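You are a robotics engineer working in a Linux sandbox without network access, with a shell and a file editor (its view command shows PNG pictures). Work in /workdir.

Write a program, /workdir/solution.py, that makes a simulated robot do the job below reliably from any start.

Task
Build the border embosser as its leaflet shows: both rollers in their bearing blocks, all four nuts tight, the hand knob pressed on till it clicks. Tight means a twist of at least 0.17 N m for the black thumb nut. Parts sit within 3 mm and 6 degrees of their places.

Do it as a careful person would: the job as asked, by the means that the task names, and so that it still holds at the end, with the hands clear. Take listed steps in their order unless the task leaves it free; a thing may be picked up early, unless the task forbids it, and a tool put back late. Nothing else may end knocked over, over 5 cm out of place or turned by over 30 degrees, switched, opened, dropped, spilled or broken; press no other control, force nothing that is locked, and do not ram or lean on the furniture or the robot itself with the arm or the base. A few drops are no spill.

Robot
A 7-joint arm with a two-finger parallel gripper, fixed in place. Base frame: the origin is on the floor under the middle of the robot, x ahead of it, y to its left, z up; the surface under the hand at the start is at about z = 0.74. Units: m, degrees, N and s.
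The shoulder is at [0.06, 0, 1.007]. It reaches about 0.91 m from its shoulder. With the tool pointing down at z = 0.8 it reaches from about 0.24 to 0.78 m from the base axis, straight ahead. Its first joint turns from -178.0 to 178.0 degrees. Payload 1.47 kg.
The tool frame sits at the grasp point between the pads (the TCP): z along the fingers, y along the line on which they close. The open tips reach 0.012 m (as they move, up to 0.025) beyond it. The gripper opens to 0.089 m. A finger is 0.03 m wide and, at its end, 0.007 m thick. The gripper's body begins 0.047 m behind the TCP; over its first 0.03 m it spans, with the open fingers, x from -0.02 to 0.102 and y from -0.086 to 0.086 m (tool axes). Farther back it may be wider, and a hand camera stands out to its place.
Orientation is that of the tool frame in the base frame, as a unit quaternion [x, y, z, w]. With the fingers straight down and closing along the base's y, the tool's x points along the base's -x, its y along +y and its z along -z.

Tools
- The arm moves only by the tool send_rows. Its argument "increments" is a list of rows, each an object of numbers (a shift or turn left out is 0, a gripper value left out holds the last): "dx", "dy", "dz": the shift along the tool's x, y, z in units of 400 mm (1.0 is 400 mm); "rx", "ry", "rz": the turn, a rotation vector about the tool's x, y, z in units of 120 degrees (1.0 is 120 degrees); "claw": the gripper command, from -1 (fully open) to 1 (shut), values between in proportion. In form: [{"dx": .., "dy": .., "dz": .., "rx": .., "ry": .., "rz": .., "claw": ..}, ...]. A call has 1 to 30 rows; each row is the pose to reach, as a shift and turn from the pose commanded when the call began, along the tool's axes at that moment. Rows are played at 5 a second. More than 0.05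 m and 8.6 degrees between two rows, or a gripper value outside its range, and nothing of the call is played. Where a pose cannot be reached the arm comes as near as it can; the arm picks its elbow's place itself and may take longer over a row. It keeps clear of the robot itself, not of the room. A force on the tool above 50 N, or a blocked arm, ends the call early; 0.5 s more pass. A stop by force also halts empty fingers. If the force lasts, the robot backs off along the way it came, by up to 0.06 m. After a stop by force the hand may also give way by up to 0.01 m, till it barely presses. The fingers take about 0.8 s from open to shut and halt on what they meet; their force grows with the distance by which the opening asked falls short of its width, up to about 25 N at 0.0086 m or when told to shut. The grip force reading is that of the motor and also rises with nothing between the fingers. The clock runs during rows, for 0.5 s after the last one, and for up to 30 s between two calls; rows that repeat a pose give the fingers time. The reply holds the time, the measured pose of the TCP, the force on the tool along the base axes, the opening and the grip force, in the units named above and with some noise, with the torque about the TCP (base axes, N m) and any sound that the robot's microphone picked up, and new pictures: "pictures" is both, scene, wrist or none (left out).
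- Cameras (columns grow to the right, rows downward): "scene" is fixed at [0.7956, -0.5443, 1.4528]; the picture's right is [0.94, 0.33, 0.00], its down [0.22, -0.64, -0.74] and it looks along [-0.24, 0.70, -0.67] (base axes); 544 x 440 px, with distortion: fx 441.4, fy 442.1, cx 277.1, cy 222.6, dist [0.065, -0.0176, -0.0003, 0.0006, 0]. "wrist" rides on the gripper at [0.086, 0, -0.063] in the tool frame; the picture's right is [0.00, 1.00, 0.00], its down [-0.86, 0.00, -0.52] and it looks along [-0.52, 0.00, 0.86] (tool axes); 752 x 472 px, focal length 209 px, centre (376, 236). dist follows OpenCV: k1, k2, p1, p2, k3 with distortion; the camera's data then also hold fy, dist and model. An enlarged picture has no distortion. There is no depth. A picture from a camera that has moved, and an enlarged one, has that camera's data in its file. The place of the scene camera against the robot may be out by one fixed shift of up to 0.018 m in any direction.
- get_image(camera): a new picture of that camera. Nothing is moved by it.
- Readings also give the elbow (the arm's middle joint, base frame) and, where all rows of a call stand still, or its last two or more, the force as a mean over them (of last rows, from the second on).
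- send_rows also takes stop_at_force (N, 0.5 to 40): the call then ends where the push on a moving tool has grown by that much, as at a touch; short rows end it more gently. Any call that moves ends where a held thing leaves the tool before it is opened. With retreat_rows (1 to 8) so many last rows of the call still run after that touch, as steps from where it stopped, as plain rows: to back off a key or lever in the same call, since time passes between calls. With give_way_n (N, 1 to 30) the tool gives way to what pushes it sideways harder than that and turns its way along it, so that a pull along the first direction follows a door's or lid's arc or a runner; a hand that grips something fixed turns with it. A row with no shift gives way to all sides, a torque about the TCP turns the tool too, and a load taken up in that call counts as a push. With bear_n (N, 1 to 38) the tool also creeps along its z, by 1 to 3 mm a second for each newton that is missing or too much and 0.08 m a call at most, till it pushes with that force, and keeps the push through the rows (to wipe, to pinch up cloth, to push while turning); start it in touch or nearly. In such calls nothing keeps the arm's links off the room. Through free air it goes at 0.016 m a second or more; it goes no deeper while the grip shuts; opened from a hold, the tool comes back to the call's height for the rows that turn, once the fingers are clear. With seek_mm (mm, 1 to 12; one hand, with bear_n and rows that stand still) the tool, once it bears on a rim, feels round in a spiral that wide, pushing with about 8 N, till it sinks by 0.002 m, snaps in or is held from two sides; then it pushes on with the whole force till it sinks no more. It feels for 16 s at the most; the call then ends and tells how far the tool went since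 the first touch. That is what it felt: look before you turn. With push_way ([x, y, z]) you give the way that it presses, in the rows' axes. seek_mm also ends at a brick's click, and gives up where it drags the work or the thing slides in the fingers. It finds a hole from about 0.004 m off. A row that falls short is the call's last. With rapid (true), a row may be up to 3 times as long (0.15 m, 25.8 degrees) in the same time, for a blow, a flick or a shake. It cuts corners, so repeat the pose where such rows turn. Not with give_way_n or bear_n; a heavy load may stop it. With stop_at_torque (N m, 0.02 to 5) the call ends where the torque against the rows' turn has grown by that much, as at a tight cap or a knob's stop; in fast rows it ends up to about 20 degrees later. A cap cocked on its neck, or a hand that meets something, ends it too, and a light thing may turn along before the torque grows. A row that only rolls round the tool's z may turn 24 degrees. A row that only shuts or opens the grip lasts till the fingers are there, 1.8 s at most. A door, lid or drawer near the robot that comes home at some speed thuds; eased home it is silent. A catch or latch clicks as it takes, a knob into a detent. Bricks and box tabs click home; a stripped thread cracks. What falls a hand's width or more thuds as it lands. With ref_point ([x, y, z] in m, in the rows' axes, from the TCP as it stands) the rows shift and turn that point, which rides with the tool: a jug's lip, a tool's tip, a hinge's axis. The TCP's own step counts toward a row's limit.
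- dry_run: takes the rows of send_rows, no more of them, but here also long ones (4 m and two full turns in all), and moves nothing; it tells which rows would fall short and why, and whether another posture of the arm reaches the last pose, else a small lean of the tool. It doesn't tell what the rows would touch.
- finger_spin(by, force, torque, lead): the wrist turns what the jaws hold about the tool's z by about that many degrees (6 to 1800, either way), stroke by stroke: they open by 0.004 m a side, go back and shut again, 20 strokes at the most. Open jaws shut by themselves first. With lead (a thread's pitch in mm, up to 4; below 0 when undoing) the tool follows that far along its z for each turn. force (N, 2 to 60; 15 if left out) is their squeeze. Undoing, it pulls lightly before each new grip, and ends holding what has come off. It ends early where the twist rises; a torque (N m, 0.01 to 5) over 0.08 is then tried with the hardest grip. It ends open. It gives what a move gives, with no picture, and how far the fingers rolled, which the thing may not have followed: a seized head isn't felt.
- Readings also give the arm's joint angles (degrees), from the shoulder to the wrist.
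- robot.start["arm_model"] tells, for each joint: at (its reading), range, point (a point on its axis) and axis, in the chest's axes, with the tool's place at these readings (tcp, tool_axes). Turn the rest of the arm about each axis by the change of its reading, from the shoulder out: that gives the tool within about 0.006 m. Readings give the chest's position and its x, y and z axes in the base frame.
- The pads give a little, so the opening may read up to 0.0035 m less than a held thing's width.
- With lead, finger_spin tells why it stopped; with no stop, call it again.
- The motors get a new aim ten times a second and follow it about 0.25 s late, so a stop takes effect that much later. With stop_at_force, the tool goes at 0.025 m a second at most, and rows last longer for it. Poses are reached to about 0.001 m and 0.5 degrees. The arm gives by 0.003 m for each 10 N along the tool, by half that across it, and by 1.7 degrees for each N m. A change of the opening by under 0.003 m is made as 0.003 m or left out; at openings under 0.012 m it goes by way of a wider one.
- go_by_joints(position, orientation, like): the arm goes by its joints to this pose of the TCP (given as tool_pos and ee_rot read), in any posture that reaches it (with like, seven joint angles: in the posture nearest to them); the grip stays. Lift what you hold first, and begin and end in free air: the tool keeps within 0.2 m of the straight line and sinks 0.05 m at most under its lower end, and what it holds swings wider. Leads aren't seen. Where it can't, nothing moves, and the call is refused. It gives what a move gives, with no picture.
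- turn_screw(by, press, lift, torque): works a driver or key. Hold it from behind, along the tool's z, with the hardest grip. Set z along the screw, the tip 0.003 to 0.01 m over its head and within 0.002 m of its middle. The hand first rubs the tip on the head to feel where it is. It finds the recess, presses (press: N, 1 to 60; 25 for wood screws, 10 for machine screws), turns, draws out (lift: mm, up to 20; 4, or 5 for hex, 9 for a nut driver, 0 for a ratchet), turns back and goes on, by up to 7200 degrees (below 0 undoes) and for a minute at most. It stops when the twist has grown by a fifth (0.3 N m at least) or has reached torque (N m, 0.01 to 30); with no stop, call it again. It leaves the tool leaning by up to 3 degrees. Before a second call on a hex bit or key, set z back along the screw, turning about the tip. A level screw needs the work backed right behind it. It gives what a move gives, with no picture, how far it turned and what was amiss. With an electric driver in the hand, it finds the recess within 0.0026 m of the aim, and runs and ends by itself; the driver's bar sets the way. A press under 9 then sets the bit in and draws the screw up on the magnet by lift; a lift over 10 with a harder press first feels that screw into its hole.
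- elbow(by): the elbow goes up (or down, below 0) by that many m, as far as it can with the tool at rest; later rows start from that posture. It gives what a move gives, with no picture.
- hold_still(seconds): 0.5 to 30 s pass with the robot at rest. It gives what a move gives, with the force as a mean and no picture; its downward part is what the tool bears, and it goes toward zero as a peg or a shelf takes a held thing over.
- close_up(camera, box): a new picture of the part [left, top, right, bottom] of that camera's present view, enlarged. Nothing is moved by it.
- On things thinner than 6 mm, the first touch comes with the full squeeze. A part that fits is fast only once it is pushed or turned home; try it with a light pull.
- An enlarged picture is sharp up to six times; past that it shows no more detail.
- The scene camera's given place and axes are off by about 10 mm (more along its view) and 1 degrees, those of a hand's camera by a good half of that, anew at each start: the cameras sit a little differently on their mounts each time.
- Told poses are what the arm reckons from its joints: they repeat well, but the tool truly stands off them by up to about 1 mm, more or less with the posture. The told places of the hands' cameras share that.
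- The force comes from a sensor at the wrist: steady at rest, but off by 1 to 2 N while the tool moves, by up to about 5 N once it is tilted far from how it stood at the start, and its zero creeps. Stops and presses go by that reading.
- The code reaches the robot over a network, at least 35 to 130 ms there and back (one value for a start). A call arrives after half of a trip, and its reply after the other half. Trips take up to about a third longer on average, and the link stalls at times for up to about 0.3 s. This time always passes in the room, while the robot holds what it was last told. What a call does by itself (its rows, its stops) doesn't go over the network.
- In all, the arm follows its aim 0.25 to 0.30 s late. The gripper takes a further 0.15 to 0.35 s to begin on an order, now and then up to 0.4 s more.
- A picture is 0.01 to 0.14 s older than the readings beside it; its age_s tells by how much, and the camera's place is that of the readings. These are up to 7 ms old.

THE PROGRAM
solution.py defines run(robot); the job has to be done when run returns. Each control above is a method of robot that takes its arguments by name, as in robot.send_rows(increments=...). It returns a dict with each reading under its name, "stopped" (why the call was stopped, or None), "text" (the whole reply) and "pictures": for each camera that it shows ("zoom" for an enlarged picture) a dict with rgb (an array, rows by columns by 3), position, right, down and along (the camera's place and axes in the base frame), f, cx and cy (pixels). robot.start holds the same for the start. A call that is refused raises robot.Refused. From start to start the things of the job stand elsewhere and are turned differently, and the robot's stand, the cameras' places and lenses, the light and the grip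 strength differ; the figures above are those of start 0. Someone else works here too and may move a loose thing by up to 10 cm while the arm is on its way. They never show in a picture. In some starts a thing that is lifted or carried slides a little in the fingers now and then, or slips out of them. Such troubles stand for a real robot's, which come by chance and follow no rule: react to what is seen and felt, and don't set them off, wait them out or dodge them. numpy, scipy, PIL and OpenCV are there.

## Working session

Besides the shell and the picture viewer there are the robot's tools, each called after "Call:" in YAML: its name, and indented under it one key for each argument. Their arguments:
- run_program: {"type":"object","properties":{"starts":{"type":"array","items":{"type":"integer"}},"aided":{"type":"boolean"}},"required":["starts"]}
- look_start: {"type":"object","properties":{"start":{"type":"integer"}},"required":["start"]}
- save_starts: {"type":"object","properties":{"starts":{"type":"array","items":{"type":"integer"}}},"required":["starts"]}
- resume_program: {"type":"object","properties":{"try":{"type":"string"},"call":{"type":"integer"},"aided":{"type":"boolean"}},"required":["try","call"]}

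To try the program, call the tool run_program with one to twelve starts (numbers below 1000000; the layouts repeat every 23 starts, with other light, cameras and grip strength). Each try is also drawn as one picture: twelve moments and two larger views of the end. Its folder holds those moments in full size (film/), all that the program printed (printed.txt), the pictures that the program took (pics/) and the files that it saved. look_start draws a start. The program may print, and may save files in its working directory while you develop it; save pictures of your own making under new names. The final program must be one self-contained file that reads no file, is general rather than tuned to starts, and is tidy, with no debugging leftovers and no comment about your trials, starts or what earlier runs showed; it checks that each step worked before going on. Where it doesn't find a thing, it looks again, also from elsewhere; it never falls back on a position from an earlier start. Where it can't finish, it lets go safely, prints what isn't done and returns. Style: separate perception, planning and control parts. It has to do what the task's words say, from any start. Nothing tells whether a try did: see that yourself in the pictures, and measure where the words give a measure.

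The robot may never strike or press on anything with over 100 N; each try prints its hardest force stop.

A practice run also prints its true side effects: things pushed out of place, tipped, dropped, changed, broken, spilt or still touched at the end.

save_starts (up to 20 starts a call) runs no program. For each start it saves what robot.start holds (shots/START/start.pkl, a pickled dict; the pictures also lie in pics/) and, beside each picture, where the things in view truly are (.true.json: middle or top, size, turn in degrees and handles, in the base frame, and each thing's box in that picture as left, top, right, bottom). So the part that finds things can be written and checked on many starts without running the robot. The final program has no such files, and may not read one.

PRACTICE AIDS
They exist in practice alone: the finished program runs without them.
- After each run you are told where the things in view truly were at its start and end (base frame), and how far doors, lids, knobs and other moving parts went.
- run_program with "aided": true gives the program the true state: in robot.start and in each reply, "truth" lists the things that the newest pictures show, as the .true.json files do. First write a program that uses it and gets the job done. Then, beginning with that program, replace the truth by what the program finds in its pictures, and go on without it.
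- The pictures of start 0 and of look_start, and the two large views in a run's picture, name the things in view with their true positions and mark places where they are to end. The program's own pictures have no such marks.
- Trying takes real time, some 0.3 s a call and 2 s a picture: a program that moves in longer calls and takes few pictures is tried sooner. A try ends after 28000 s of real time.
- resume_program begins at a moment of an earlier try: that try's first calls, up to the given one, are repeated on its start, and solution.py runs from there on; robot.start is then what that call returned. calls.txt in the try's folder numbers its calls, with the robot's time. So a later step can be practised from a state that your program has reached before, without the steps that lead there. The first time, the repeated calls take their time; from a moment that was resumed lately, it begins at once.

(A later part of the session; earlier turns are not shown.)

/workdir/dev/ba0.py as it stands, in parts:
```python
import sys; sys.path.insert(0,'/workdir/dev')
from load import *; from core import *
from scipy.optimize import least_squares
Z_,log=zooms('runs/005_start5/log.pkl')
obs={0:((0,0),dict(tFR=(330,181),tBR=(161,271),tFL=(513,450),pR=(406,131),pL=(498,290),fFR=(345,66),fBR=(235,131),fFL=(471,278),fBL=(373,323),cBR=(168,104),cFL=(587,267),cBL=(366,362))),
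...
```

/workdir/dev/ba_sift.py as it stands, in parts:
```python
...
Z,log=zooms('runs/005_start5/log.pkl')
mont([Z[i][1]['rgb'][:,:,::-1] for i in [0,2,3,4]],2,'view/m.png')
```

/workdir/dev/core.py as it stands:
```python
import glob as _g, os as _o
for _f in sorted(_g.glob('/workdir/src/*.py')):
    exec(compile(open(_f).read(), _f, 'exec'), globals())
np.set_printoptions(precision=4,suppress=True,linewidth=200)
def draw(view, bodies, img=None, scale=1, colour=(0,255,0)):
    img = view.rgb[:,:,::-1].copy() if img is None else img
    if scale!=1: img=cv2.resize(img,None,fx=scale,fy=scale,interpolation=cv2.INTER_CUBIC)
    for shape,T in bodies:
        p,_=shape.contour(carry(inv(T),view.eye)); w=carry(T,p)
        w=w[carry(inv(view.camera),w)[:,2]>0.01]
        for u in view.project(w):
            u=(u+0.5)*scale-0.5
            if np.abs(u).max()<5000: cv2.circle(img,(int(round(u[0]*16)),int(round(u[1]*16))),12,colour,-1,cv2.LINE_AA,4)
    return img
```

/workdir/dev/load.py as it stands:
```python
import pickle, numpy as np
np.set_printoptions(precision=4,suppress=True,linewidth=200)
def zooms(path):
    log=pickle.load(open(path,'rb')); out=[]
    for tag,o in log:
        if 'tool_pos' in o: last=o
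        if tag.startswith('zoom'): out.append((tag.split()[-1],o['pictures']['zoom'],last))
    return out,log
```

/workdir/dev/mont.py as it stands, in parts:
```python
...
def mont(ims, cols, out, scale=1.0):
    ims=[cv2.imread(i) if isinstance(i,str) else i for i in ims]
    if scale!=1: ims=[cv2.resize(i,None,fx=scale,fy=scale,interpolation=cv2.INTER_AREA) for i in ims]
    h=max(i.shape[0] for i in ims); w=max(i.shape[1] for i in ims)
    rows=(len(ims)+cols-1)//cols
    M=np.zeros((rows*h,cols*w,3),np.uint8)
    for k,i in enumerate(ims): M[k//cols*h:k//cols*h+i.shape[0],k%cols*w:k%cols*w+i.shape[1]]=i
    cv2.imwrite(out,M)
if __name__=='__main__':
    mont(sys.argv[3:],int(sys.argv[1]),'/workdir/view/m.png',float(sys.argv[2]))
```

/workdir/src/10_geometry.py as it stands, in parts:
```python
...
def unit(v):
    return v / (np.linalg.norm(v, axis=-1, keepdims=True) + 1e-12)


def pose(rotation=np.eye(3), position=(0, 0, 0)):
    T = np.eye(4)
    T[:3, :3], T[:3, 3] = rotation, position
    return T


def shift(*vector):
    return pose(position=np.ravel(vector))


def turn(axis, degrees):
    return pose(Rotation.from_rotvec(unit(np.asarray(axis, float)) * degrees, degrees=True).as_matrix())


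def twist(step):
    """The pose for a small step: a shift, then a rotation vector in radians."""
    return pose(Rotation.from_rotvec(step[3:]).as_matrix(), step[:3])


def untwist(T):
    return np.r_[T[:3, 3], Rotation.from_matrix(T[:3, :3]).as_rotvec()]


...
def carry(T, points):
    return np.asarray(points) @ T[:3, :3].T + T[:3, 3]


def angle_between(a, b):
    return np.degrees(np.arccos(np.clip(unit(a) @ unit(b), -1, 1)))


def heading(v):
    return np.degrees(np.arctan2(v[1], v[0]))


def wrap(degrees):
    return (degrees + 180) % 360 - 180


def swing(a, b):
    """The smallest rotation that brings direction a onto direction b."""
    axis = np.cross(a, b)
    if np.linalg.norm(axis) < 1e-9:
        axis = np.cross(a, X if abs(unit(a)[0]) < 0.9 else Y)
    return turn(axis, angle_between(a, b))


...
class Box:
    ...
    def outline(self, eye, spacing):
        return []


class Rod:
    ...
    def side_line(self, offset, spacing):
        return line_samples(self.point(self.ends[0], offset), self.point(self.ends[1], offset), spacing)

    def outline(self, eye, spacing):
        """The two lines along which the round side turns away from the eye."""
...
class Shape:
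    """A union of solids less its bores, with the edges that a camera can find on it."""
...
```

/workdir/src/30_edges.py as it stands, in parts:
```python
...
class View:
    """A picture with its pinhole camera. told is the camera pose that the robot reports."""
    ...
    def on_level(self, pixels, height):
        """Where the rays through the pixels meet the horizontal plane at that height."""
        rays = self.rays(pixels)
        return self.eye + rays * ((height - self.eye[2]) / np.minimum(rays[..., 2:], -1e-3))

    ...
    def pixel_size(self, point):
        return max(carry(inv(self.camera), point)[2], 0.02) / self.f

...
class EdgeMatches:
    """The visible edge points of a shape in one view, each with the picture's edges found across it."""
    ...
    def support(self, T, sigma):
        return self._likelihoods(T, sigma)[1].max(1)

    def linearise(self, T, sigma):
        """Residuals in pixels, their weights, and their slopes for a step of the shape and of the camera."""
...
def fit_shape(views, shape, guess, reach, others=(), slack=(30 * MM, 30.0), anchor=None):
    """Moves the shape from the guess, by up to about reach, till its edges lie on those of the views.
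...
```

```bash
cd /workdir; cat > dev/measure.py <<'EOF'
import sys; sys.path.insert(0,'/workdir/dev')
from load import *; from core import *; from mont import mont
def base(d):
    S=[Box((-d['w'],d['w']),(d['y0'],d['y1']),(-d['t'],0))]
    for sx in(-1,1):
        for sy in(-1,1):
            S+=[Rod(2,(0,d['h']-d['ch']),d['d'],(sx*d['px'],sy*d['py'])),Rod(2,(d['h']-3,d['h']),d['dt'],(sx*d['px'],sy*d['py']))]
        S+=[Rod(2,(0,d['ph']),d['pd'],(sx*d['qx'],d['qy'])),Rod(2,(0,d['nh']-d['ch']),d['nd'],(sx*d['qx'],d['qy'])),Rod(2,(0,d['nh']),d['dt'],(sx*d['qx'],d['qy']))]
    return Shape(S,spacing=3)
def block(top,bot):
    def f(d):
        B=[Rod(2,(0,d['h']),d['hd'],(0,s*d['hy'])) for s in(-1,1)]; ex=[]
        for on,z in((top,d['h']),(bot,0)):
            if on:
                n=Rod(0,(-d['w'],d['w']),d['nd'],(0,z)); B.append(n); ex+=[n.side_line(np.array([s*n.radius,0]),0.002) for s in(-1,1)]
        return Shape([Box((-d['w'],d['w']),(-d['l'],d['l']),(0,d['h']))],B,ex)
    return f
def bridge(d):
    S=[Box((s*d['x0'],s*d['x1']),(-d['l'],d['l']),(0,d['t'])) for s in(-1,1)]+[Box((-d['bx'],d['bx']),(-d['by'],d['by']),(d['bz'],d['h']))]
    return Shape(S,[Rod(2,(0,d['t']),d['hd'],(sx*d['hx'],sy*d['hy'])) for sx in(-1,1) for sy in(-1,1)])
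def feed(d):
    S=[Box((-d['w'],d['w']),(-d['l'],d['l']),(0,d['t']))]+[Box((s*d['r0'],s*d['r1']),(-d['rl'],d['rl']),(1,d['h'])) for s in(-1,1)]
    return Shape(S,[Rod(2,(0,d['t']),d['hd'],(s*d['hx'],d['hy'])) for s in(-1,1)])
def knob(d): return Shape([Rod(0,(0,d['l']),d['d'])],[Rod(0,(0,12),d['hd'])],spacing=1.5)
def nut(d): return Shape([Rod(2,(d['z0'],15),d['d']),Rod(2,(0,6),d['cd'])],[Rod(2,(0,15),d['hd'])],spacing=1)
def spacer(d): return Shape([Rod(2,(0,d['h']),d['d'])],[Rod(2,(0,d['h']),d['hd'])],spacing=1)
def roller(d): return Shape([Rod(0,(-d['l'],d['l']),d['d']),Rod(0,(-d['s0'],d['s1']),d['sd'])])
def at(x,y,z,yaw): return shift(x,y,z)@turn(Z,yaw)
def joint(objs,E,reach,rounds,free_dims=True,free_E=True):
    for rd in range(rounds):
        idx={}; n=6
        for k,o in objs.items(): idx[k]=n; n+=6+len(o['d'])
        N=np.zeros((n,n)); b=np.zeros(n); N[range(6),range(6)]=1/np.r_[[0.01]*3,[0.02]*3]**2 if free_E else 1e16
        for k,o in objs.items():
            sh=o['f'](o['d']); i=idx[k]; m=len(o['d']); cols=np.r_[0:6,i:i+6+m]
            N[range(i,i+6),range(i,i+6)]+=1/np.r_[[0.01]*3,[0.1]*3]**2
            N[range(i+6,i+6+m),range(i+6,i+6+m)]+=1/0.3**2 if free_dims else 1e12
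            pert=[o['f']({**o['d'],q:v+0.001}) for q,v in o['d'].items()] if free_dims else []
            o['sup']=[]
            for v in o['v']:
                v.camera=v.told@E
                sig=max(1.0,reach/v.pixel_size(carry(o['T'],sh.centre)))
                M=EdgeMatches(v,sh,o['T'],2.5*sig+1); r,w,Jo,Jc=M.linearise(o['T'],sig)
                eye=carry(inv(o['T']),v.eye); Jd=np.zeros((len(r),m))
                from scipy.spatial import cKDTree
                for j,ps in enumerate(pert):
                    allp=np.vstack([ps.edge_points]+[p for s in ps.solids for p,_ in s.outline(eye,ps.spacing)])
                    dd,ii=cKDTree(allp).query(M.points); dp=np.where(dd[:,None]<5e-6,allp[ii]-M.points,0)/0.001
                    Jd[:,j]=(Jo[:,:3]*dp).sum(1)
                J=np.c_[Jc,Jo,Jd]; W=J.T*w/(2*sig)**2
                N[np.ix_(cols,cols)]+=W@J; b[cols]+=W@r; o['sup'].append(round(float(M.support(o['T'],1.2).mean()),2))
        x=np.linalg.solve(N,b); E=E@twist(x[:6])
        for k,o in objs.items():
            i=idx[k]; o['T']=o['T']@twist(x[i:i+6])
            for j,q in enumerate(o['d']): o['d'][q]+=x[i+6+j]
    return E
def report(objs,E):
    e=untwist(E); print('E',e[:3]*1000,np.degrees(e[3:]))
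    for k,o in objs.items(): print(k,o['T'][:3,3],'yaw %.2f tilt %.2f'%(heading(o['T'][:3,0]),angle_between(o['T'][:3,2],Z)),{q:round(float(v),2) for q,v in o['d'].items()},o['sup'])
if __name__=='__main__':
    Z_,log=zooms('runs/005_start5/log.pkl')
    E=twist(np.r_[np.array([-5.424,2.134,13.7787])*MM,np.radians([-0.0663,0.1864,0.3411])])
    V=lambda k:[View(z,E) for t,z,o in Z_ if t==k]
    bl=lambda h:dict(w=8,l=39,h=h,hd=7.5,hy=27,nd=11)
    objs=dict(base=dict(f=base,d=dict(w=80,y0=-77,y1=43,t=14,h=101,ch=1,d=6,dt=4,px=57.2,py=27,ph=35,pd=14,qx=38.2,qy=-41.2,nh=43,nd=6),T=at(0.481,0.3092,0.76,-45)),
      blue=dict(f=block(0,1),d=bl(16),T=at(0.368,0.474,0.746,-45)),white=dict(f=block(1,1),d=bl(31),T=at(0.237,0.449,0.746,-45)),black=dict(f=block(1,0),d=bl(24),T=at(0.177,0.501,0.746,-39)),
      bridge=dict(f=bridge,d=dict(x0=49,x1=69,l=39,t=6,bx=49.5,by=12,bz=1,h=16,hd=7.5,hx=57,hy=27),T=at(0.163,0.375,0.754,-45)),
      feed=dict(f=feed,d=dict(w=49,l=25,t=4,r0=28,r1=31,rl=24.9,h=14,hd=7.5,hx=38.2,hy=2),T=at(0.346,0.182,0.746,-155)),
      knob=dict(f=knob,d=dict(l=20,d=44,hd=10),T=at(0.407,0.138,0.768,-42)@shift(-0.01,0,0)),
      nut=dict(f=nut,d=dict(z0=5,d=25,cd=14,hd=6.5),T=at(0.482,0.077,0.746,0)),spacer=dict(f=spacer,d=dict(h=14,d=16,hd=7.5),T=at(0.540,0.041,0.746,0)),
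      gold=dict(f=roller,d=dict(l=48,d=29,s0=69,s1=86,sd=10),T=at(0.653,0.104,0.7605,-45.5)@shift(-0.0085,0,0)),rubber=dict(f=roller,d=dict(l=48,d=29,s0=69,s1=69,sd=10),T=at(0.697,0.159,0.7605,-45)))
    for k in objs: objs[k]['v']=V(k)
    for reach in (2,1,0.5,0.3): E=joint({'base':objs['base']},E,reach*MM,3)
    report({'base':objs['base']},E)
    rest={k:o for k,o in objs.items() if k!='base'}
    for reach in (3,2): joint(rest,E,reach*MM,3,False,False)
    for reach in (1.5,1,0.5): joint(rest,E,reach*MM,3,True,False)
    for reach in (0.4,0.25): E=joint(objs,E,reach*MM,3)
    report(objs,E)
    pickle.dump(({k:(o['d'],o['T']) for k,o in objs.items()},E),open('dev/meas5.pkl','wb'))
    mont([draw(o['v'][-1],[(o['f'](o['d']),o['T'])]) for k,o in objs.items() if k not in('blue','black','rubber')],2,'view/m.png')
EOF
time python3 dev/measure.py
```

```text
E [-5.193   1.2059  5.7377] [-0.4265  0.1194  0.3142]
base [0.4812 0.3094 0.7613] yaw -45.06 tilt 0.02 {'w': 82.85, 'y0': -81.11, 'y1': 44.56, 't': 14.27, 'h': 102.8, 'ch': 1.26, 'd': 5.76, 'dt': 3.99, 'px': 59.37, 'py': 27.68, 'ph': 34.15, 'pd': 13.52, 'qx': 39.52, 'qy': -42.44, 'nh': 43.68, 'nd': 5.37} [0.79, 0.75, 0.75, 0.73, 0.78, 0.73]
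E [-5.392   1.562   3.0491] [-0.3434  0.1597  0.2467]
base [0.4813 0.3096 0.7607] yaw -44.99 tilt 0.04 {'w': 83.84, 'y0': -82.0, 'y1': 45.02, 't': 15.07, 'h': 104.25, 'ch': 1.52, 'd': 5.84, 'dt': 3.92, 'px': 60.01, 'py': 27.98, 'ph': 34.68, 'pd': 13.67, 'qx': 39.97, 'qy': -42.94, 'nh': 44.85, 'nd': 5.61} [0.8, 0.78, 0.76, 0.75, 0.79, 0.75]
blue [0.3697 0.474  0.7467] yaw -44.97 tilt 0.39 {'w': 7.83, 'l': 38.91, 'h': 15.6, 'hd': 7.2, 'hy': 28.05, 'nd': 10.45} [0.85, 0.81, 0.83]
white [0.2371 0.4495 0.7465] yaw -44.86 tilt 0.13 {'w': 7.92, 'l': 38.8, 'h': 30.47, 'hd': 7.2, 'hy': 27.93, 'nd': 10.73} [0.58, 0.52, 0.91]
black [0.1779 0.5017 0.7466] yaw -38.60 tilt 0.11 {'w': 7.82, 'l': 38.72, 'h': 23.59, 'hd': 7.33, 'hy': 27.96, 'nd': 10.91} [0.86, 0.88, 0.83]
bridge [0.1626 0.3753 0.755 ] yaw -44.89 tilt 0.12 {'x0': 50.97, 'x1': 68.82, 'l': 38.86, 't': 6.53, 'bx': 51.42, 'by': 11.99, 'bz': 1.19, 'h': 14.25, 'hd': 7.48, 'hx': 59.89, 'hy': 27.94} [0.9, 0.92, 0.93]
feed [0.3459 0.1825 0.7499] yaw -155.25 tilt 0.19 {'w': 48.84, 'l': 24.63, 't': 0.59, 'r0': 29.21, 'r1': 29.22, 'rl': 24.66, 'h': 10.62, 'hd': 7.46, 'hx': 39.93, 'hy': -0.03} [0.68, 0.67, 0.83]
knob [0.3995 0.1461 0.7686] yaw -45.12 tilt 1.33 {'l': 20.83, 'd': 45.08, 'hd': 10.63} [0.63, 0.63, 0.45]
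nut [0.4821 0.0769 0.7464] yaw -0.11 tilt 4.64 {'z0': 6.06, 'd': 23.96, 'cd': 14.0, 'hd': 6.47} [0.47, 0.56, 0.43]
spacer [0.5408 0.0418 0.7469] yaw 0.00 tilt 0.33 {'h': 13.88, 'd': 15.56, 'hd': 6.92} [0.89, 0.88, 0.89]
gold [0.6476 0.11   0.7608] yaw -44.96 tilt 0.29 {'l': 49.03, 'd': 30.01, 's0': 68.83, 's1': 85.2, 'sd': 8.29} [0.7, 0.73, 0.67]
rubber [0.6973 0.1594 0.7615] yaw -44.98 tilt 0.13 {'l': 48.98, 'd': 29.83, 's0': 67.6, 's1': 67.76, 'sd': 9.62} [0.79, 0.79, 0.77]
real	0m9.503s
user	0m9.414s
sys	0m0.260s
```

View /workdir/view/m.png

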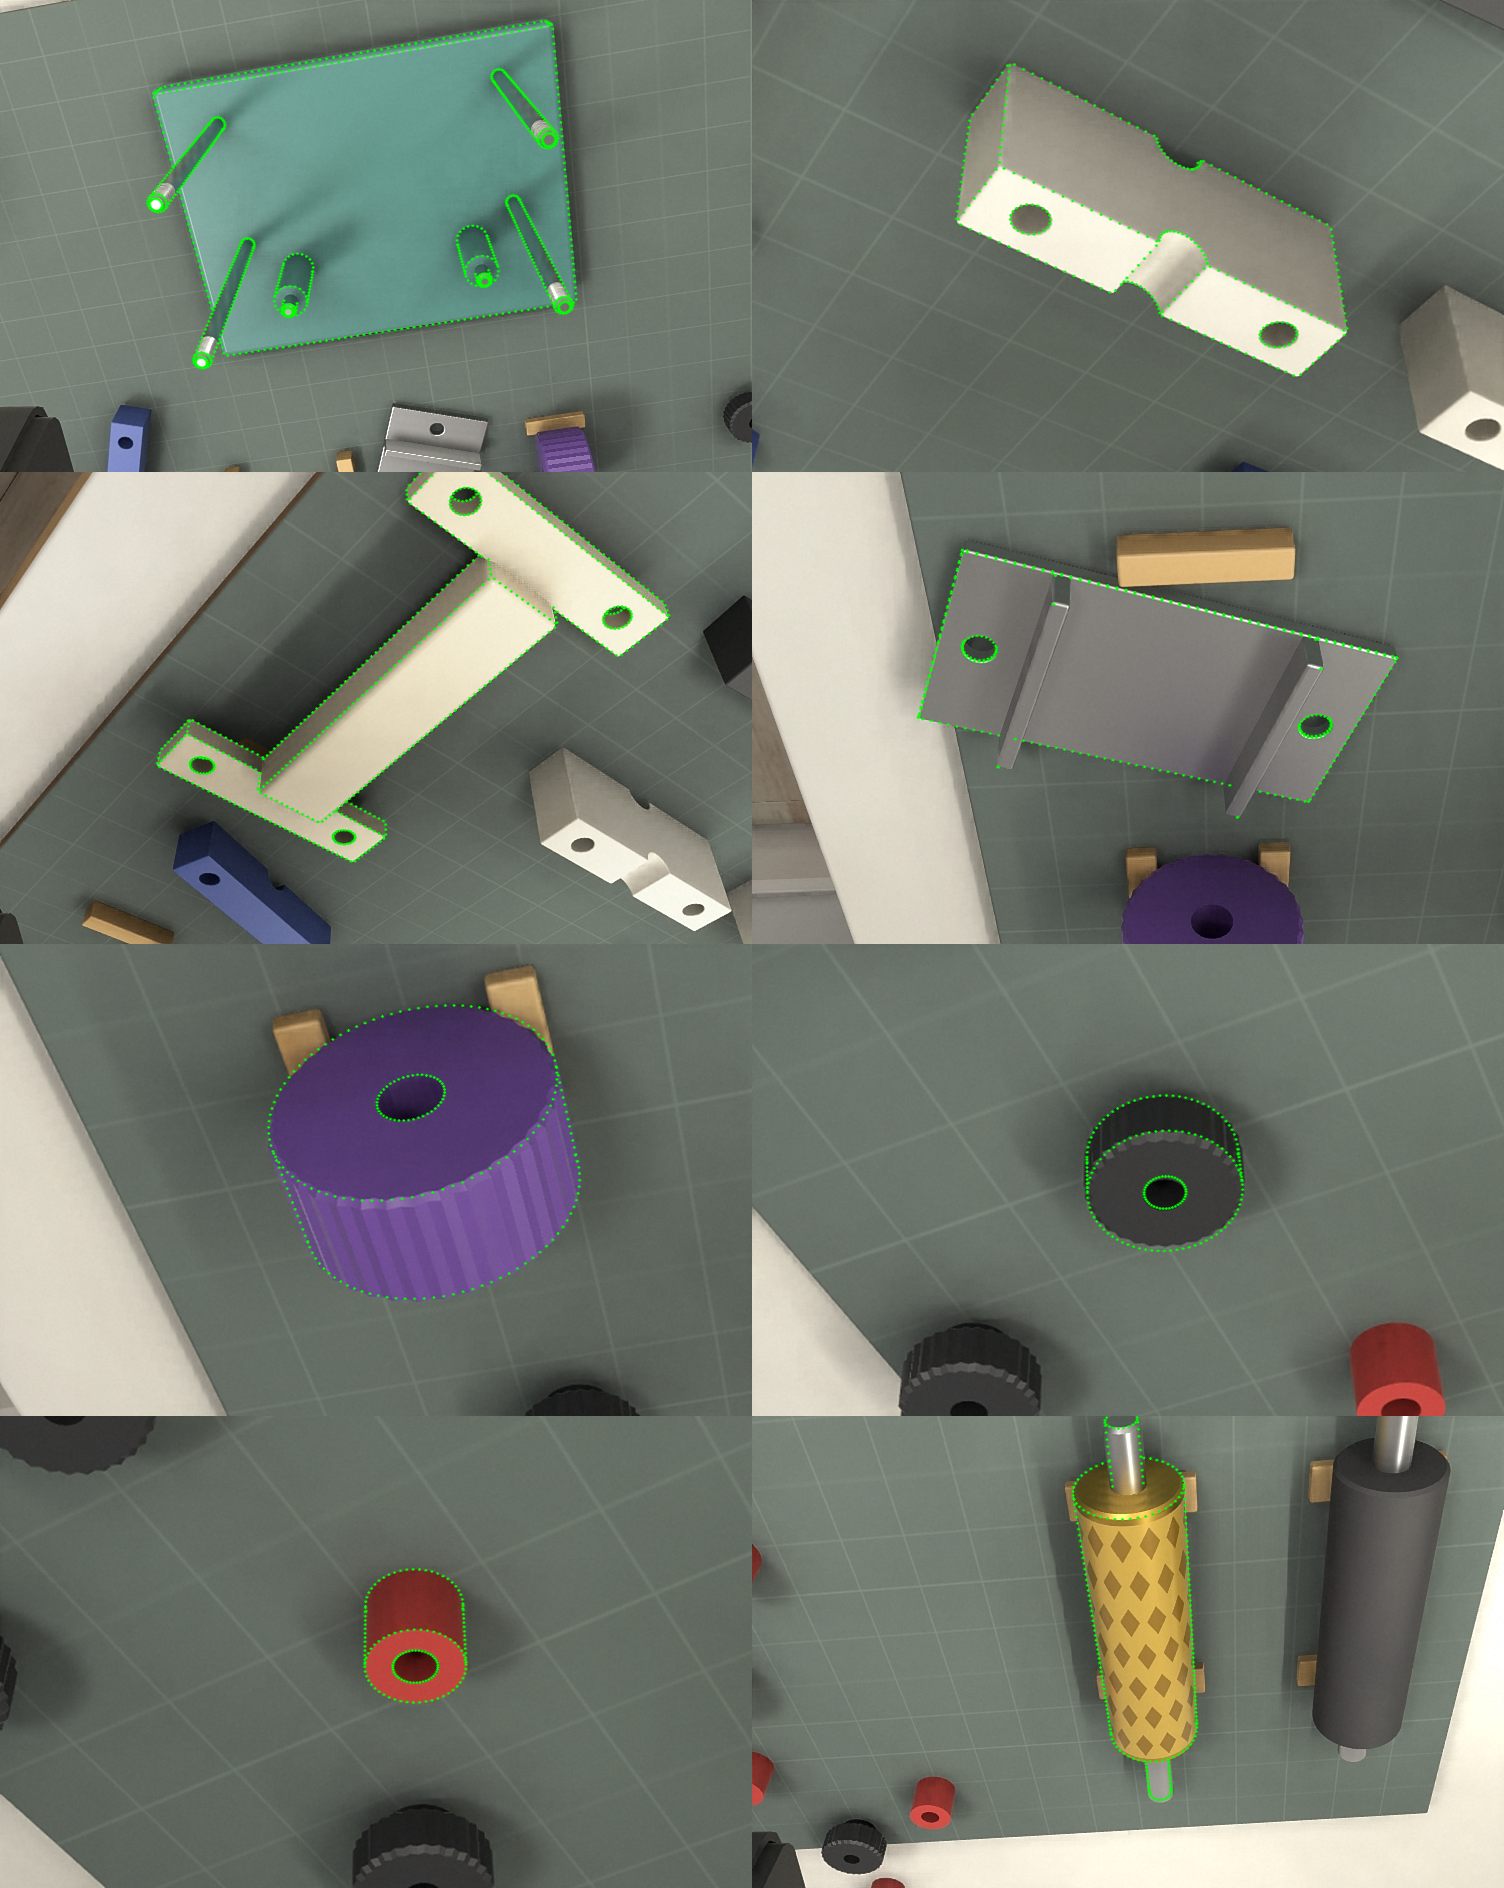

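```bash
cd /workdir; python3 - <<'EOF'
import sys; sys.path.insert(0,'/workdir/dev')
from measure import *
Z_,log=zooms('runs/005_start5/log.pkl')
D,E=pickle.load(open('dev/meas5.pkl','rb'))
V=lambda k:[View(z,E) for t,z,o in Z_ if t==k]
T=D['feed'][1].copy(); T[2,3]=0.7465
objs=dict(feed=dict(f=feed,d=dict(w=48.84,l=24.63,t=4,r0=27,r1=30,rl=24.5,h=14,hd=7.46,hx=39.93,hy=0),T=T,v=V('feed')))
for reach in (0.7,0.5,0.3): joint(objs,E,reach*MM,3,True,False)
report(objs,E)
# wooden rests and chocks, in the base's frame
B=D['base'][1]
def pt(i,u,z): 
    v=View(Z_[i][1],E); return carry(inv(B),v.on_level(np.array(u,float),z))*1000
print('rest',[pt(20,u,0.7545).round(1) for u in [(366,85),(542,79),(542,106),(367,113)]])
o=objs['feed']; mont([draw(v,[(o['f'](o['d']),o['T'])]) for v in o['v'][::2]],2,'view/m.png')
EOF
cat > src/20_parts.py <<'EOF'
# ======================================================================================
# The kit: shapes in millimetres. The base's frame has its origin on the plate, amid the
# four posts, x along the rollers towards the knob, y towards the back and z up.
# ======================================================================================
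SIDES = (-1, 1)
POST_X, POST_Y, POST_TOP = 60.0, 28.0, 104.0
PIN_X, PIN_Y, PILLAR_TOP, PIN_TOP = 40.0, -43.0, 35.0, 44.6
PLATE_THICKNESS = 14.3
POSTS = [(sx * POST_X, sy * POST_Y) for sx in SIDES for sy in SIDES]
BLACK_HEIGHT, WHITE_HEIGHT, BLUE_HEIGHT = 23.7, 30.5, 15.7
SPACER_HEIGHT, BRIDGE_FOOT, NUT_HEIGHT = 13.9, 7.0, 15.0
KNOB_LENGTH, LONG_SHAFT = 20.8, 86.0


def base_shape():
    solids = [Box((-83.9, 83.9), (-82, 45), (-PLATE_THICKNESS, 0), 'teal')]
    for at in POSTS:
        solids += [Rod(2, (0, POST_TOP - 1.3), 5.85, at), Rod(2, (POST_TOP - 3, POST_TOP), 3.95, at)]
    for at in [(s * PIN_X, PIN_Y) for s in SIDES]:
        solids += [Rod(2, (0, PILLAR_TOP - 0.3), 13.7, at, 'teal'), Rod(2, (0, PIN_TOP - 1.3), 5.7, at),
                   Rod(2, (0, PIN_TOP), 3.95, at)]
    return Shape(solids, spacing=3)


def block_shape(height, notch_heights, paint):
    notches = [Rod(0, (-7.87, 7.87), 10.7, (0, z)) for z in notch_heights]
    lips = [n.side_line(np.array([s * n.radius, 0]), 2 * MM) for n in notches for s in SIDES]
    holes = [Rod(2, (0, height), 7.25, (0, s * POST_Y)) for s in SIDES]
    return Shape([Box((-7.87, 7.87), (-38.85, 38.85), (0, height), paint)], holes + notches, lips)


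def roller_shape(shaft_ends, paint):
    return Shape([Rod(0, (-49, 49), 29.9, paint=paint), Rod(0, shaft_ends, 9.8)])


def feed_plate_shape():
    ribs = [Box((s * 26.5, s * 29.5), (-24.7, 24.7), (1, 14), 'pale') for s in SIDES]
    return Shape([Box((-48.85, 48.85), (-24.7, 24.7), (0, 4), 'pale')] + ribs,
                 [Rod(2, (0, 4), 7.45, (s * PIN_X, 0)) for s in SIDES])


def bridge_shape():
    feet = [Box((s * 51, s * 68.85), (-38.85, 38.85), (0, BRIDGE_FOOT), 'pale') for s in SIDES]
    return Shape([Box((-51.5, 51.5), (-12, 12), (1.2, 14.8), 'pale')] + feet,
                 [Rod(2, (0, BRIDGE_FOOT), 7.45, at) for at in POSTS])


def spacer_shape():
    return Shape([Rod(2, (0, SPACER_HEIGHT), 15.6, paint='red')], [Rod(2, (0, SPACER_HEIGHT), 7.0)], spacing=1)


def nut_shape():
    return Shape([Rod(2, (6, NUT_HEIGHT), 24, paint='black'), Rod(2, (0, 7), 14, paint='black')],
                 [Rod(2, (0, NUT_HEIGHT), 6.5)], spacing=1)


def knob_shape():
    return Shape([Rod(0, (0, KNOB_LENGTH), 45.1, paint='purple')], [Rod(0, (0, 14), 10.6)], spacing=1.5)


FULL_OPENING = 0.0889


def fingertip_reach(opening):
    """How far the fingertips stand beyond the TCP; they swing on 55 mm links."""
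    return np.sqrt((55 * MM) ** 2 - (opening / 2 - 9 * MM) ** 2) - 30 * MM


def hand_solids(opening):
    """The fingers (first two solids), their links, the gripper's body and the camera, in the tool frame."""
    half, tip = opening / 2 / MM, fingertip_reach(opening) / MM
    solids = [Box((-15, 15), (s * half, s * (half + 7)), (tip - 40, tip)) for s in SIDES]
    for s in SIDES:
        solids += [Box((-9, 9), (s * (half + 4), s * (half + 13)), (tip - 40, tip - 8)),
                   Box((-15, 15), (s * (half + 3), s * (half + 19)), (tip - 54, tip - 36)),
                   Box((-9, 9), (s * 12, s * (half + 36)), (-95, tip - 50))]
    return solids + [Box((-20, 20), (-40, 40), (-77, -47)), Box((-38, 38), (-52, 52), (-250, -77)),
                     Box((66, 104), (-15, 15), (-88, -47)), Box((30, 90), (-8, 8), (-150, -80))]
EOF
cat > src/70_arm.py <<'EOF'
# ======================================================================================
# Control, part 1: the arm
# ======================================================================================
class Arm:
    """Moves the tool through poses in the base frame and keeps the latest readings."""
    ROW_SHIFT, ROW_TURN, MOST_ROWS = 0.046, 8.0, 30

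    def __init__(self, robot):
        self.robot = robot
        self.kinematics = Kinematics(robot.start)
        self.read(robot.start)

    def read(self, reply):
        self.reply, self.stopped = reply, reply['stopped']
        self.pose = pose(Rotation.from_quat(reply['ee_rot']).as_matrix(), reply['tool_pos'])
        self.force, self.opening = np.array(reply['ft_force']), reply['grip_width']
        self.joints = np.array(reply['joint angles'])
        return reply

    def play(self, path, opening=None, **options):
        """Plays the poses as rows, in as many calls as it takes. False if a call was stopped."""
        origin = self.pose
        for first in range(0, len(path), self.MOST_ROWS):
            chunk = path[first:first + self.MOST_ROWS]
            rows = []
            for T in chunk:
                step = untwist(inv(origin) @ T) / np.r_[[0.4] * 3, [np.radians(120)] * 3]
                rows.append(dict(zip(('dx', 'dy', 'dz', 'rx', 'ry', 'rz'), map(float, step))))
                if opening is not None:
                    rows[-1]['claw'] = float(np.clip(1 - 2 * opening / FULL_OPENING, -1, 1))
            self.read(self.robot.send_rows(increments=rows, **options))
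            if self.stopped:
                return False
            origin = chunk[-1]
        return True

    def line(self, start, end, step):
        distance, angle = gap(start, end)
        count = int(max(1, np.ceil(distance / step), np.ceil(angle / self.ROW_TURN)))
        return [start @ twist(untwist(inv(start) @ end) * k / count) for k in range(1, count + 1)]

    def glide(self, target, step=0.02, opening=None, **options):
        return self.play(self.line(self.pose, target, step) + [target], opening, **options)

    def settle(self, target, within=0.25 * MM):
        """Takes out what is left of the way to the target."""
        for _ in range(3):
            distance, angle = gap(self.pose, target)
            if distance < within and angle < 0.25:
                return
            self.glide(target)

    def probe(self, target, force, step=5 * MM, **options):
        """Goes gently towards the target. False if it met something on the way."""
        return self.glide(target, step, stop_at_force=force, **options)

    def set_fingers(self, opening):
        self.play([self.pose] * 3, opening)

    def travel(self, target, height, opening=None):
        """Rises to the height, crosses over and comes down onto the target."""
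        start = self.pose
        above_start, above_target = (shift(0, 0, max(0, height - T[2, 3])) @ T for T in (start, target))
        path = self.line(start, above_start, 0.03) if above_start[2, 3] > start[2, 3] + MM else []
        path += self.kinematics.crossing(above_start, above_target, self.ROW_SHIFT, self.ROW_TURN)
        if above_target[2, 3] > target[2, 3] + MM:
            path += self.line(above_target, target, 0.03)
        return self.play(path + [target] * 2, opening)

    def unwind(self, target):
        """Goes to a pose in free air by the joints, ending with the elbow up."""
        quaternion = Rotation.from_matrix(target[:3, :3]).as_quat()
        self.read(self.robot.go_by_joints(position=target[:3, 3].tolist(), orientation=quaternion.tolist(),
                                          like=self.kinematics.solve(target).tolist()))
EOF
cat > src/50_kinematics.py <<'EOF'
# ======================================================================================
# Planning, part 1: what the arm can reach
# ======================================================================================
TOOL_DOWN = pose(np.diag([-1.0, 1.0, -1.0]))


def tool_pose(position, facing, approach=-Z):
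    """The tool pointing along approach, with its camera looking towards the heading facing."""
    return shift(position) @ swing(-Z, approach) @ turn(Z, facing) @ TOOL_DOWN


def facing_of(T):
    return heading(-(swing(T[:3, 2], -Z) @ T)[:3, 0])


class Kinematics:
    ROLL_LIMIT = 160.0

    def __init__(self, start):
        model, chest = start['arm_model'], np.array(start['chest position'])
        self.home, self.limits = np.array(model['at']), np.array(model['range'])
        self.points, self.axes = np.array(model['point']) + chest, unit(np.array(model['axis']))
        self.tool = pose(Rotation.from_matrix(np.array(model['tool_axes']).T).as_matrix(), model['tcp'] + chest)
        self.shoulder, elbow, wrist = self.points[[1, 3, 5]]
        self.span = np.linalg.norm(elbow - self.shoulder) + np.linalg.norm(wrist - elbow)
        in_tool = carry(inv(self.tool), wrist)
        self.wrist_back, self.wrist_aside = -in_tool[2], np.hypot(*in_tool[:2])

    def bearing(self, T):
        return heading(T[:3, 3] - self.shoulder)

    def roll(self, T):
        """About the angle of the last joint for this pose, with the elbow up."""
        return wrap(self.bearing(T) - facing_of(T) - 180)

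    def spare_reach(self, T):
        """How much farther the arm could stretch at this pose."""
        to_shoulder = carry(inv(T), self.shoulder)
        return self.span - np.hypot(np.hypot(*to_shoulder[:2]) - self.wrist_aside, to_shoulder[2] + self.wrist_back)

    def forward(self, joints):
        """The tool's pose, and the Jacobian of its shift and turn in the base frame."""
        turns = Rotation.from_rotvec(self.axes * (joints - self.home)[:, None], degrees=True).as_matrix()
        T, points, axes = np.eye(4), [], []
        for R, point, axis in zip(turns, self.points, self.axes):
            points.append(carry(T, point))
            axes.append(T[:3, :3] @ axis)
            T = T @ pose(R, point - R @ point)
        T = T @ self.tool
        return T, np.c_[np.cross(axes, T[:3, 3] - np.array(points)), axes].T

    def solve(self, T):
        """Joint angles for the pose with the elbow up, or None."""
        joints = np.array([self.bearing(T), 20, 0, 100, 0, 70, self.roll(T)])
        ease = np.array([1, 1, 0.3, 1, 1, 1, 1])
        for _ in range(40):
            now, jacobian = self.forward(joints)
            miss = np.r_[T[:3, 3] - now[:3, 3], Rotation.from_matrix(T[:3, :3] @ now[:3, :3].T).as_rotvec()]
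            if np.abs(miss).max() < 2e-4:
                return joints
            step = np.degrees(ease * (jacobian.T @ np.linalg.solve((jacobian * ease) @ jacobian.T + 1e-5 * np.eye(6), miss)))
            joints = joints + step * min(1, 20 / np.abs(step).max())
        return None

    def reaches(self, T):
        if self.spare_reach(T) < 8 * MM or abs(self.roll(T)) > self.ROLL_LIMIT:
            return False
        joints = self.solve(T)
        return (joints is not None and (joints > self.limits[:, 0] + 10).all()
                and (joints < self.limits[:, 1] - 10).all() and joints[5] > 8)

    def crossing(self, start, end, most_shift, most_turn):
        """Poses from start to end, eased at both, that roll the wrist through its middle and not past its stops."""
        def between(k):
            position = start[:3, 3] * (1 - k) + end[:3, 3] * k
            roll = self.roll(start) * (1 - k) + self.roll(end) * k
            return tool_pose(position, self.bearing(shift(position)) - roll - 180, start[:3, 2] * (1 - k) + end[:3, 2] * k)

        for count in itertools.count(1):
            k = np.arange(count + 1) / count
            path = [between(s) for s in 0.5 * k + 0.5 * k * k * (3 - 2 * k)]
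            steps = np.array([gap(a, b) for a, b in zip(path, path[1:])])
            if steps[:, 0].max() < most_shift and steps[:, 1].max() < most_turn:
                return path[1:]
EOF
cat > dev/rec.py <<'EOF'
import pickle as _pk, time as _time
np.set_printoptions(precision=4,suppress=True,linewidth=200)
class Recorder:
    """Development wrapper: logs every call and reply."""
    def __init__(s, robot):
        s._r=robot; s.start=robot.start; s.Refused=robot.Refused; s.log=[('start',{},s._pack(robot.start))]; s.n=0
    def _pack(s,o):
        o=dict(o); o['pictures']={c:{**p,'rgb':cv2.imencode('.png',p['rgb'],[cv2.IMWRITE_PNG_COMPRESSION,1])[1]} for c,p in (o.get('pictures') or {}).items()}
        return o
    def __getattr__(s,name):
        def call(**kw):
            o=getattr(s._r,name)(**kw); s.n+=1; s.log.append((name,kw,s._pack(o))); return o
        return call
    def save(s): _pk.dump(s.log,open('log.pkl','wb'))
EOF
cat > dev/build.py <<'EOF'
"""build.py [script]: solution.py = src/*.py (+ recorder and a development script)"""
import sys, glob
parts=[open(f).read().rstrip('\n')+'\n' for f in sorted(glob.glob('/workdir/src/*.py'))]
if len(sys.argv)>1: parts+=[open('/workdir/dev/rec.py').read()]+[open(f).read() for f in sys.argv[1:]]
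open('/workdir/solution.py','w').write('\n\n'.join(parts))
compile(open('/workdir/solution.py').read(),'solution.py','exec')
EOF
python3 - <<'EOF'
import sys; sys.path.insert(0,'/workdir/dev')
from core import *; import pickle,time
s=pickle.load(open('/workdir/shots/5/start.pkl','rb')); K=Kinematics(s); print(K.span,K.wrist_back,K.wrist_aside)
t=time.time()
for p,f,a in [((0.4,0.27,1.0),225,-Z),((0.77,0,0.77),180,-Z),((0.838,0.088,0.77),135,np.array([0.3,0.3,-0.9])),((0.85,-0.19,0.77),170,np.array([0.5,-0.1,-0.85])),((0.127,0.41,0.78),135,-Z),((0.3,0.2,0.78),225,-Z)]:
    T=tool_pose(p,f,a); print(K.spare_reach(T),K.roll(T),K.solve(T),K.reaches(T))
print(time.time()-t)
D,E=pickle.load(open('/workdir/dev/meas5.pkl','rb')); print(untwist(E)); print({k:untwist(v[1]).round(5).tolist() for k,v in D.items()})
EOF
```

```text
E [-5.392   1.562   3.0491] [-0.3434  0.1597  0.2467]
feed [0.3458 0.1826 0.7469] yaw -155.28 tilt 0.26 {'w': 48.83, 'l': 24.65, 't': 3.56, 'r0': 26.2, 'r1': 29.68, 'rl': 24.62, 'h': 13.32, 'hd': 7.43, 'hx': 39.88, 'hy': 0.11} [0.65, 0.73, 0.8]
rest [array([ -45.5, -191.1,   -6.1]), array([ -45.1, -155.8,   -6.1]), array([ -38.4, -155.5,   -6.1]), array([ -38.5, -191.3,   -6.1])]
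0.648829836881796 0.24673756695560045 0.07595875889474893
0.21790801304901547 -6.556626780714112 [ 38.4497  -7.8945   0.0031 120.1116  -0.0017  67.7763  -6.5546] True
0.014715842140810897 -0.008069827867075219 [ 0.0005 65.6909 -0.0017 47.4133 -0.     66.8892 -0.0079] True
0.016308171866096455 51.446056970867744 [ 0.8743 69.1604  4.2844 48.2111 18.4053 45.3904 35.741 ] True
0.02490904575386088 -3.530016506499692 [-14.002   68.4423   0.6169  54.8629   1.7927  25.7703  -5.3418] True
0.30888137587318465 125.71683991326734 [ 80.7169  10.0739   0.002  140.3452  -0.0006  29.5744 125.7103] True
0.4116287248360746 -5.20852092105298 [ 39.7986  -6.205    0.0047 161.0565   0.0018  25.1419  -5.2076] True
0.013778209686279297
[-0.0054  0.0016  0.003  -0.006   0.0028  0.0043]
{'base': [0.48129, 0.30961, 0.76068, 0.00036, -0.00064, -0.78519], 'blue': [0.36973, 0.47402, 0.74671, -0.0016, -0.00686, -0.78486], 'white': [0.23713, 0.44954, 0.74647, -0.00121, -0.00188, -0.78291], 'black': [0.17793, 0.50173, 0.74662, -0.00041, 0.00188, -0.67365], 'bridge': [0.16262, 0.37526, 0.75499, -0.00176, -0.00111, -0.78342], 'feed': [0.34587, 0.1825, 0.74995, -0.00248, 0.00387, -2.70957], 'knob': [0.3995, 0.14614, 0.76855, -0.00848, -0.02223, -0.78747], 'nut': [0.48212, 0.07691, 0.7464, -0.08096, 0.00067, -0.00181], 'spacer': [0.54084, 0.04184, 0.7469, 0.00548, -0.0018, 6e-05], 'gold': [0.64764, 0.11002, 0.76077, 0.00203, 0.00474, -0.7847], 'rubber': [0.69728, 0.15942, 0.76146, -0.00089, -0.00216, -0.78508]}
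```

View /workdir/view/m.png

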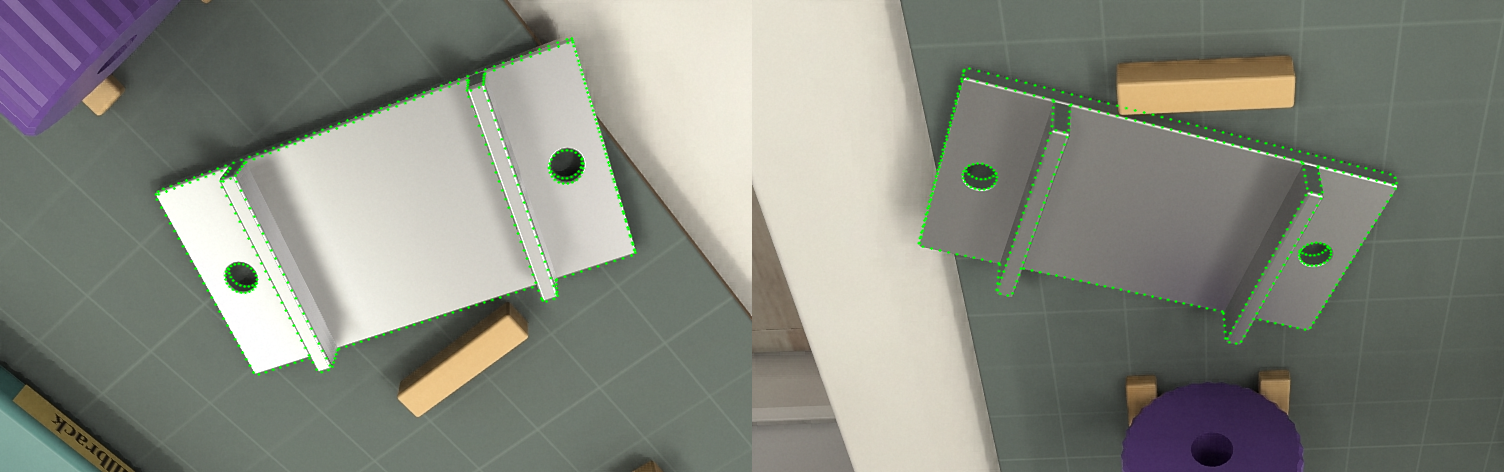

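```bash
cd /workdir; sed -i 's/(s \* 26.5, s \* 29.5), (-24.7, 24.7), (1, 14)/(s * 26.2, s * 29.7), (-24.65, 24.65), (1, 13.6)/; s/(-24.7, 24.7), (0, 4)/(-24.65, 24.65), (0, 3.8)/; s/Rod(2, (0, 4), 7.45/Rod(2, (0, 3.8), 7.45/' src/20_parts.py
cat > dev/x_common.py <<'EOF'
E5=twist(np.r_[np.array([-5.392,1.562,3.0491])*MM,np.radians([-0.3434,0.1597,0.2467])])
def at(x,y,z,yaw=0): return shift(x,y,z)@turn(Z,yaw)
def mm(x,y,z): return shift(x*MM,y*MM,z*MM)
def show(T): e=untwist(T); return '%s mm %s deg'%((e[:3]*1000).round(2),np.degrees(e[3:]).round(2))
MOUNT=pose(np.array([[0,1,0],[-0.8562,0,-0.5167],[-0.5167,0,0.8562]]).T,(0.0862,0,-0.0645))
class X5:
    def __init__(s,robot):
        s.r=Recorder(robot); s.a=Arm.__new__(Arm); s.a.robot=s.r
        if 'arm_model' in robot.start: s.a.kinematics=Kinematics(robot.start)
        else: s.a.kinematics=Kinematics(_pk.load(open('/workdir/shots/5/start.pkl','rb')))
        s.a.read(robot.start)
        s.base=base_shape(); s.B=at(0.4813,0.3096,0.7607,-45); s.placed=[]
    def look(s,pts,margin=8):
        c=carry(inv(s.a.pose@MOUNT@E5),pts); u=np.array([376,236])+208.6*c[:,:2]/c[:,2:]
        lo=np.maximum(u.min(0)-margin,0); hi=np.minimum(u.max(0)+margin,[752,472])
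        o=s.r.close_up(camera='wrist',box=[int(lo[0]),int(lo[1]),int(hi[0]),int(hi[1])])
        v=View(o['pictures']['zoom'],E5); v.screens=[(Shape(hand_solids(s.a.opening)[:8],spacing=50),s.a.pose)]
        return v
    def say(s,t): a=s.a; print('  ',t,'call',s.r.n,'F',a.force,'M',a.reply['moment'],'w',a.opening,a.reply['grip_force'],a.stopped,'t',a.reply['time_s'])
    def pick(s,shape,guess,G,width,round_=False):
        a=s.a; K=a.kinematics
        G=min([G,turn(Z,180)@G],key=lambda g:abs(K.roll(guess@g))) if not round_ else G
        a.travel(guess@G@mm(0,0,-45),0.93,width+0.016)
        f=fit_shape([s.look(carry(guess,shape.corners))],shape,guess,3*MM,slack=(0.01,5)); T=f.pose
        print('pick',show(inv(guess)@T),'sup %.2f'%f.support)
        if round_: T=pose(guess[:3,:3],T[:3,3])
        a.glide(T@G@mm(0,0,-20)); a.probe(T@G,6); s.say('down '+show(inv(T@G)@a.pose))
        a.set_fingers(0); s.say('shut'); H=inv(a.pose)@T
        a.glide(shift(0,0,0.03)@a.pose); s.say('lifted')
        return H
    def place(s,shape,H,seat,entry,width,syms,round_=False,extra=1.0,release=True):
        a=s.a; K=a.kinematics
        seat=min([seat@q for q in syms],key=lambda t:abs(K.roll(s.B@t@inv(H))))
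        above=mm(0,0,entry+8)@pose(seat[:3,:3],seat[:3,3]*[1,1,0])
        a.travel(s.B@above@inv(H),0.93); s.say('above '+show(inv(s.B@above@inv(H))@a.pose))
        vb=s.look(np.vstack([carry(s.B,s.base.corners),carry(a.pose@H,shape.corners)]))
        vh=s.look(carry(a.pose@H,shape.corners),14)
        fh=fit_shape([vh,vb],shape,a.pose@H,3*MM,slack=(0.005,4))
        fb=fit_shape([vb,vh],s.base,s.B,1.5*MM,others=[(shape,fh.pose)]+[(q,s.B@t) for q,t in s.placed],slack=(0.003,0.3))
        print('in hand',show(inv(a.pose@H)@fh.pose),'sup %.2f'%fh.support,'| base',show(inv(s.B)@fb.pose),'sup %.2f'%fb.support)
        Hn=inv(a.pose)@fh.pose
        if round_: Hn=pose(H[:3,:3],Hn[:3,3]+(Hn[:3,:3]-H[:3,:3])@shape.centre)
        H=Hn; B=fb.pose
        t=B@mm(0,0,-5)@above@inv(H); a.glide(t); e1=show(inv(t)@a.pose); n=s.r.n; a.settle(t); s.say('aligned '+e1+' -> '+show(inv(t)@a.pose)+' in %d'%(s.r.n-n))
        t=B@mm(0,0,-14)@above@inv(H); ok=a.probe(t,5); s.say('entered '+show(inv(t)@a.pose))
        if ok:
            t=B@mm(0,0,-extra)@seat@inv(H); a.probe(t,5,10*MM); s.say('seated '+show(inv(B@seat@inv(H))@a.pose))
        if not release: return H
        a.set_fingers(width+0.008); s.say('open')
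        a.glide(shift(0,0,max(0.03,0.91-a.pose[2,3]))@a.pose); s.say('away')
        f=fit_shape([s.look(carry(B@seat,shape.corners),14)],shape,B@seat,2*MM,others=[(s.base,B)]+[(q,B@t) for q,t in s.placed],slack=(0.005,4))
        print('placed',show(inv(B@seat)@f.pose),'sup %.2f'%f.support)
        s.placed.append((shape,seat))
def grip(x,y,z,yaw): return mm(x,y,z)@turn(Z,yaw)@TOOL_DOWN
HALF=[np.eye(4),turn(Z,180)]
EOF
cat > dev/x1.py <<'EOF'
def run(robot):
    s=X5(robot); a=s.a
    try:
        a.unwind(tool_pose((0.3,0.4,1.0),230))
        sh=block_shape(BLACK_HEIGHT,[BLACK_HEIGHT],'black'); G=grip(0,0,BLACK_HEIGHT+12,90)
        for g,x in ((at(0.177,0.501,0.7465,-39),-60),(at(0.096,0.55,0.7405,-8),60)):
            s.place(sh,s.pick(sh,g,G,0.016),mm(x,0,0),104,0.016,HALF)
        sh=roller_shape((-68,68),'black'); G=grip(0,0,18,0)
        s.place(sh,s.pick(sh,at(0.6973,0.1594,0.7615,-45),G,0.03),mm(0,0,23.7),104+15,0.03,HALF)
        sh=feed_plate_shape(); g=at(0.3458,0.1826,0.7467,-155.3+180); G=grip(0,-19,26.5,-90)
        s.place(sh,s.pick(sh,g,G,0.06,True),mm(0,-43,35),104,0.06,HALF[:1])
    finally: s.r.save()
EOF
python3 dev/build.py dev/x_common.py dev/x1.py
```

```text
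(no output)
```

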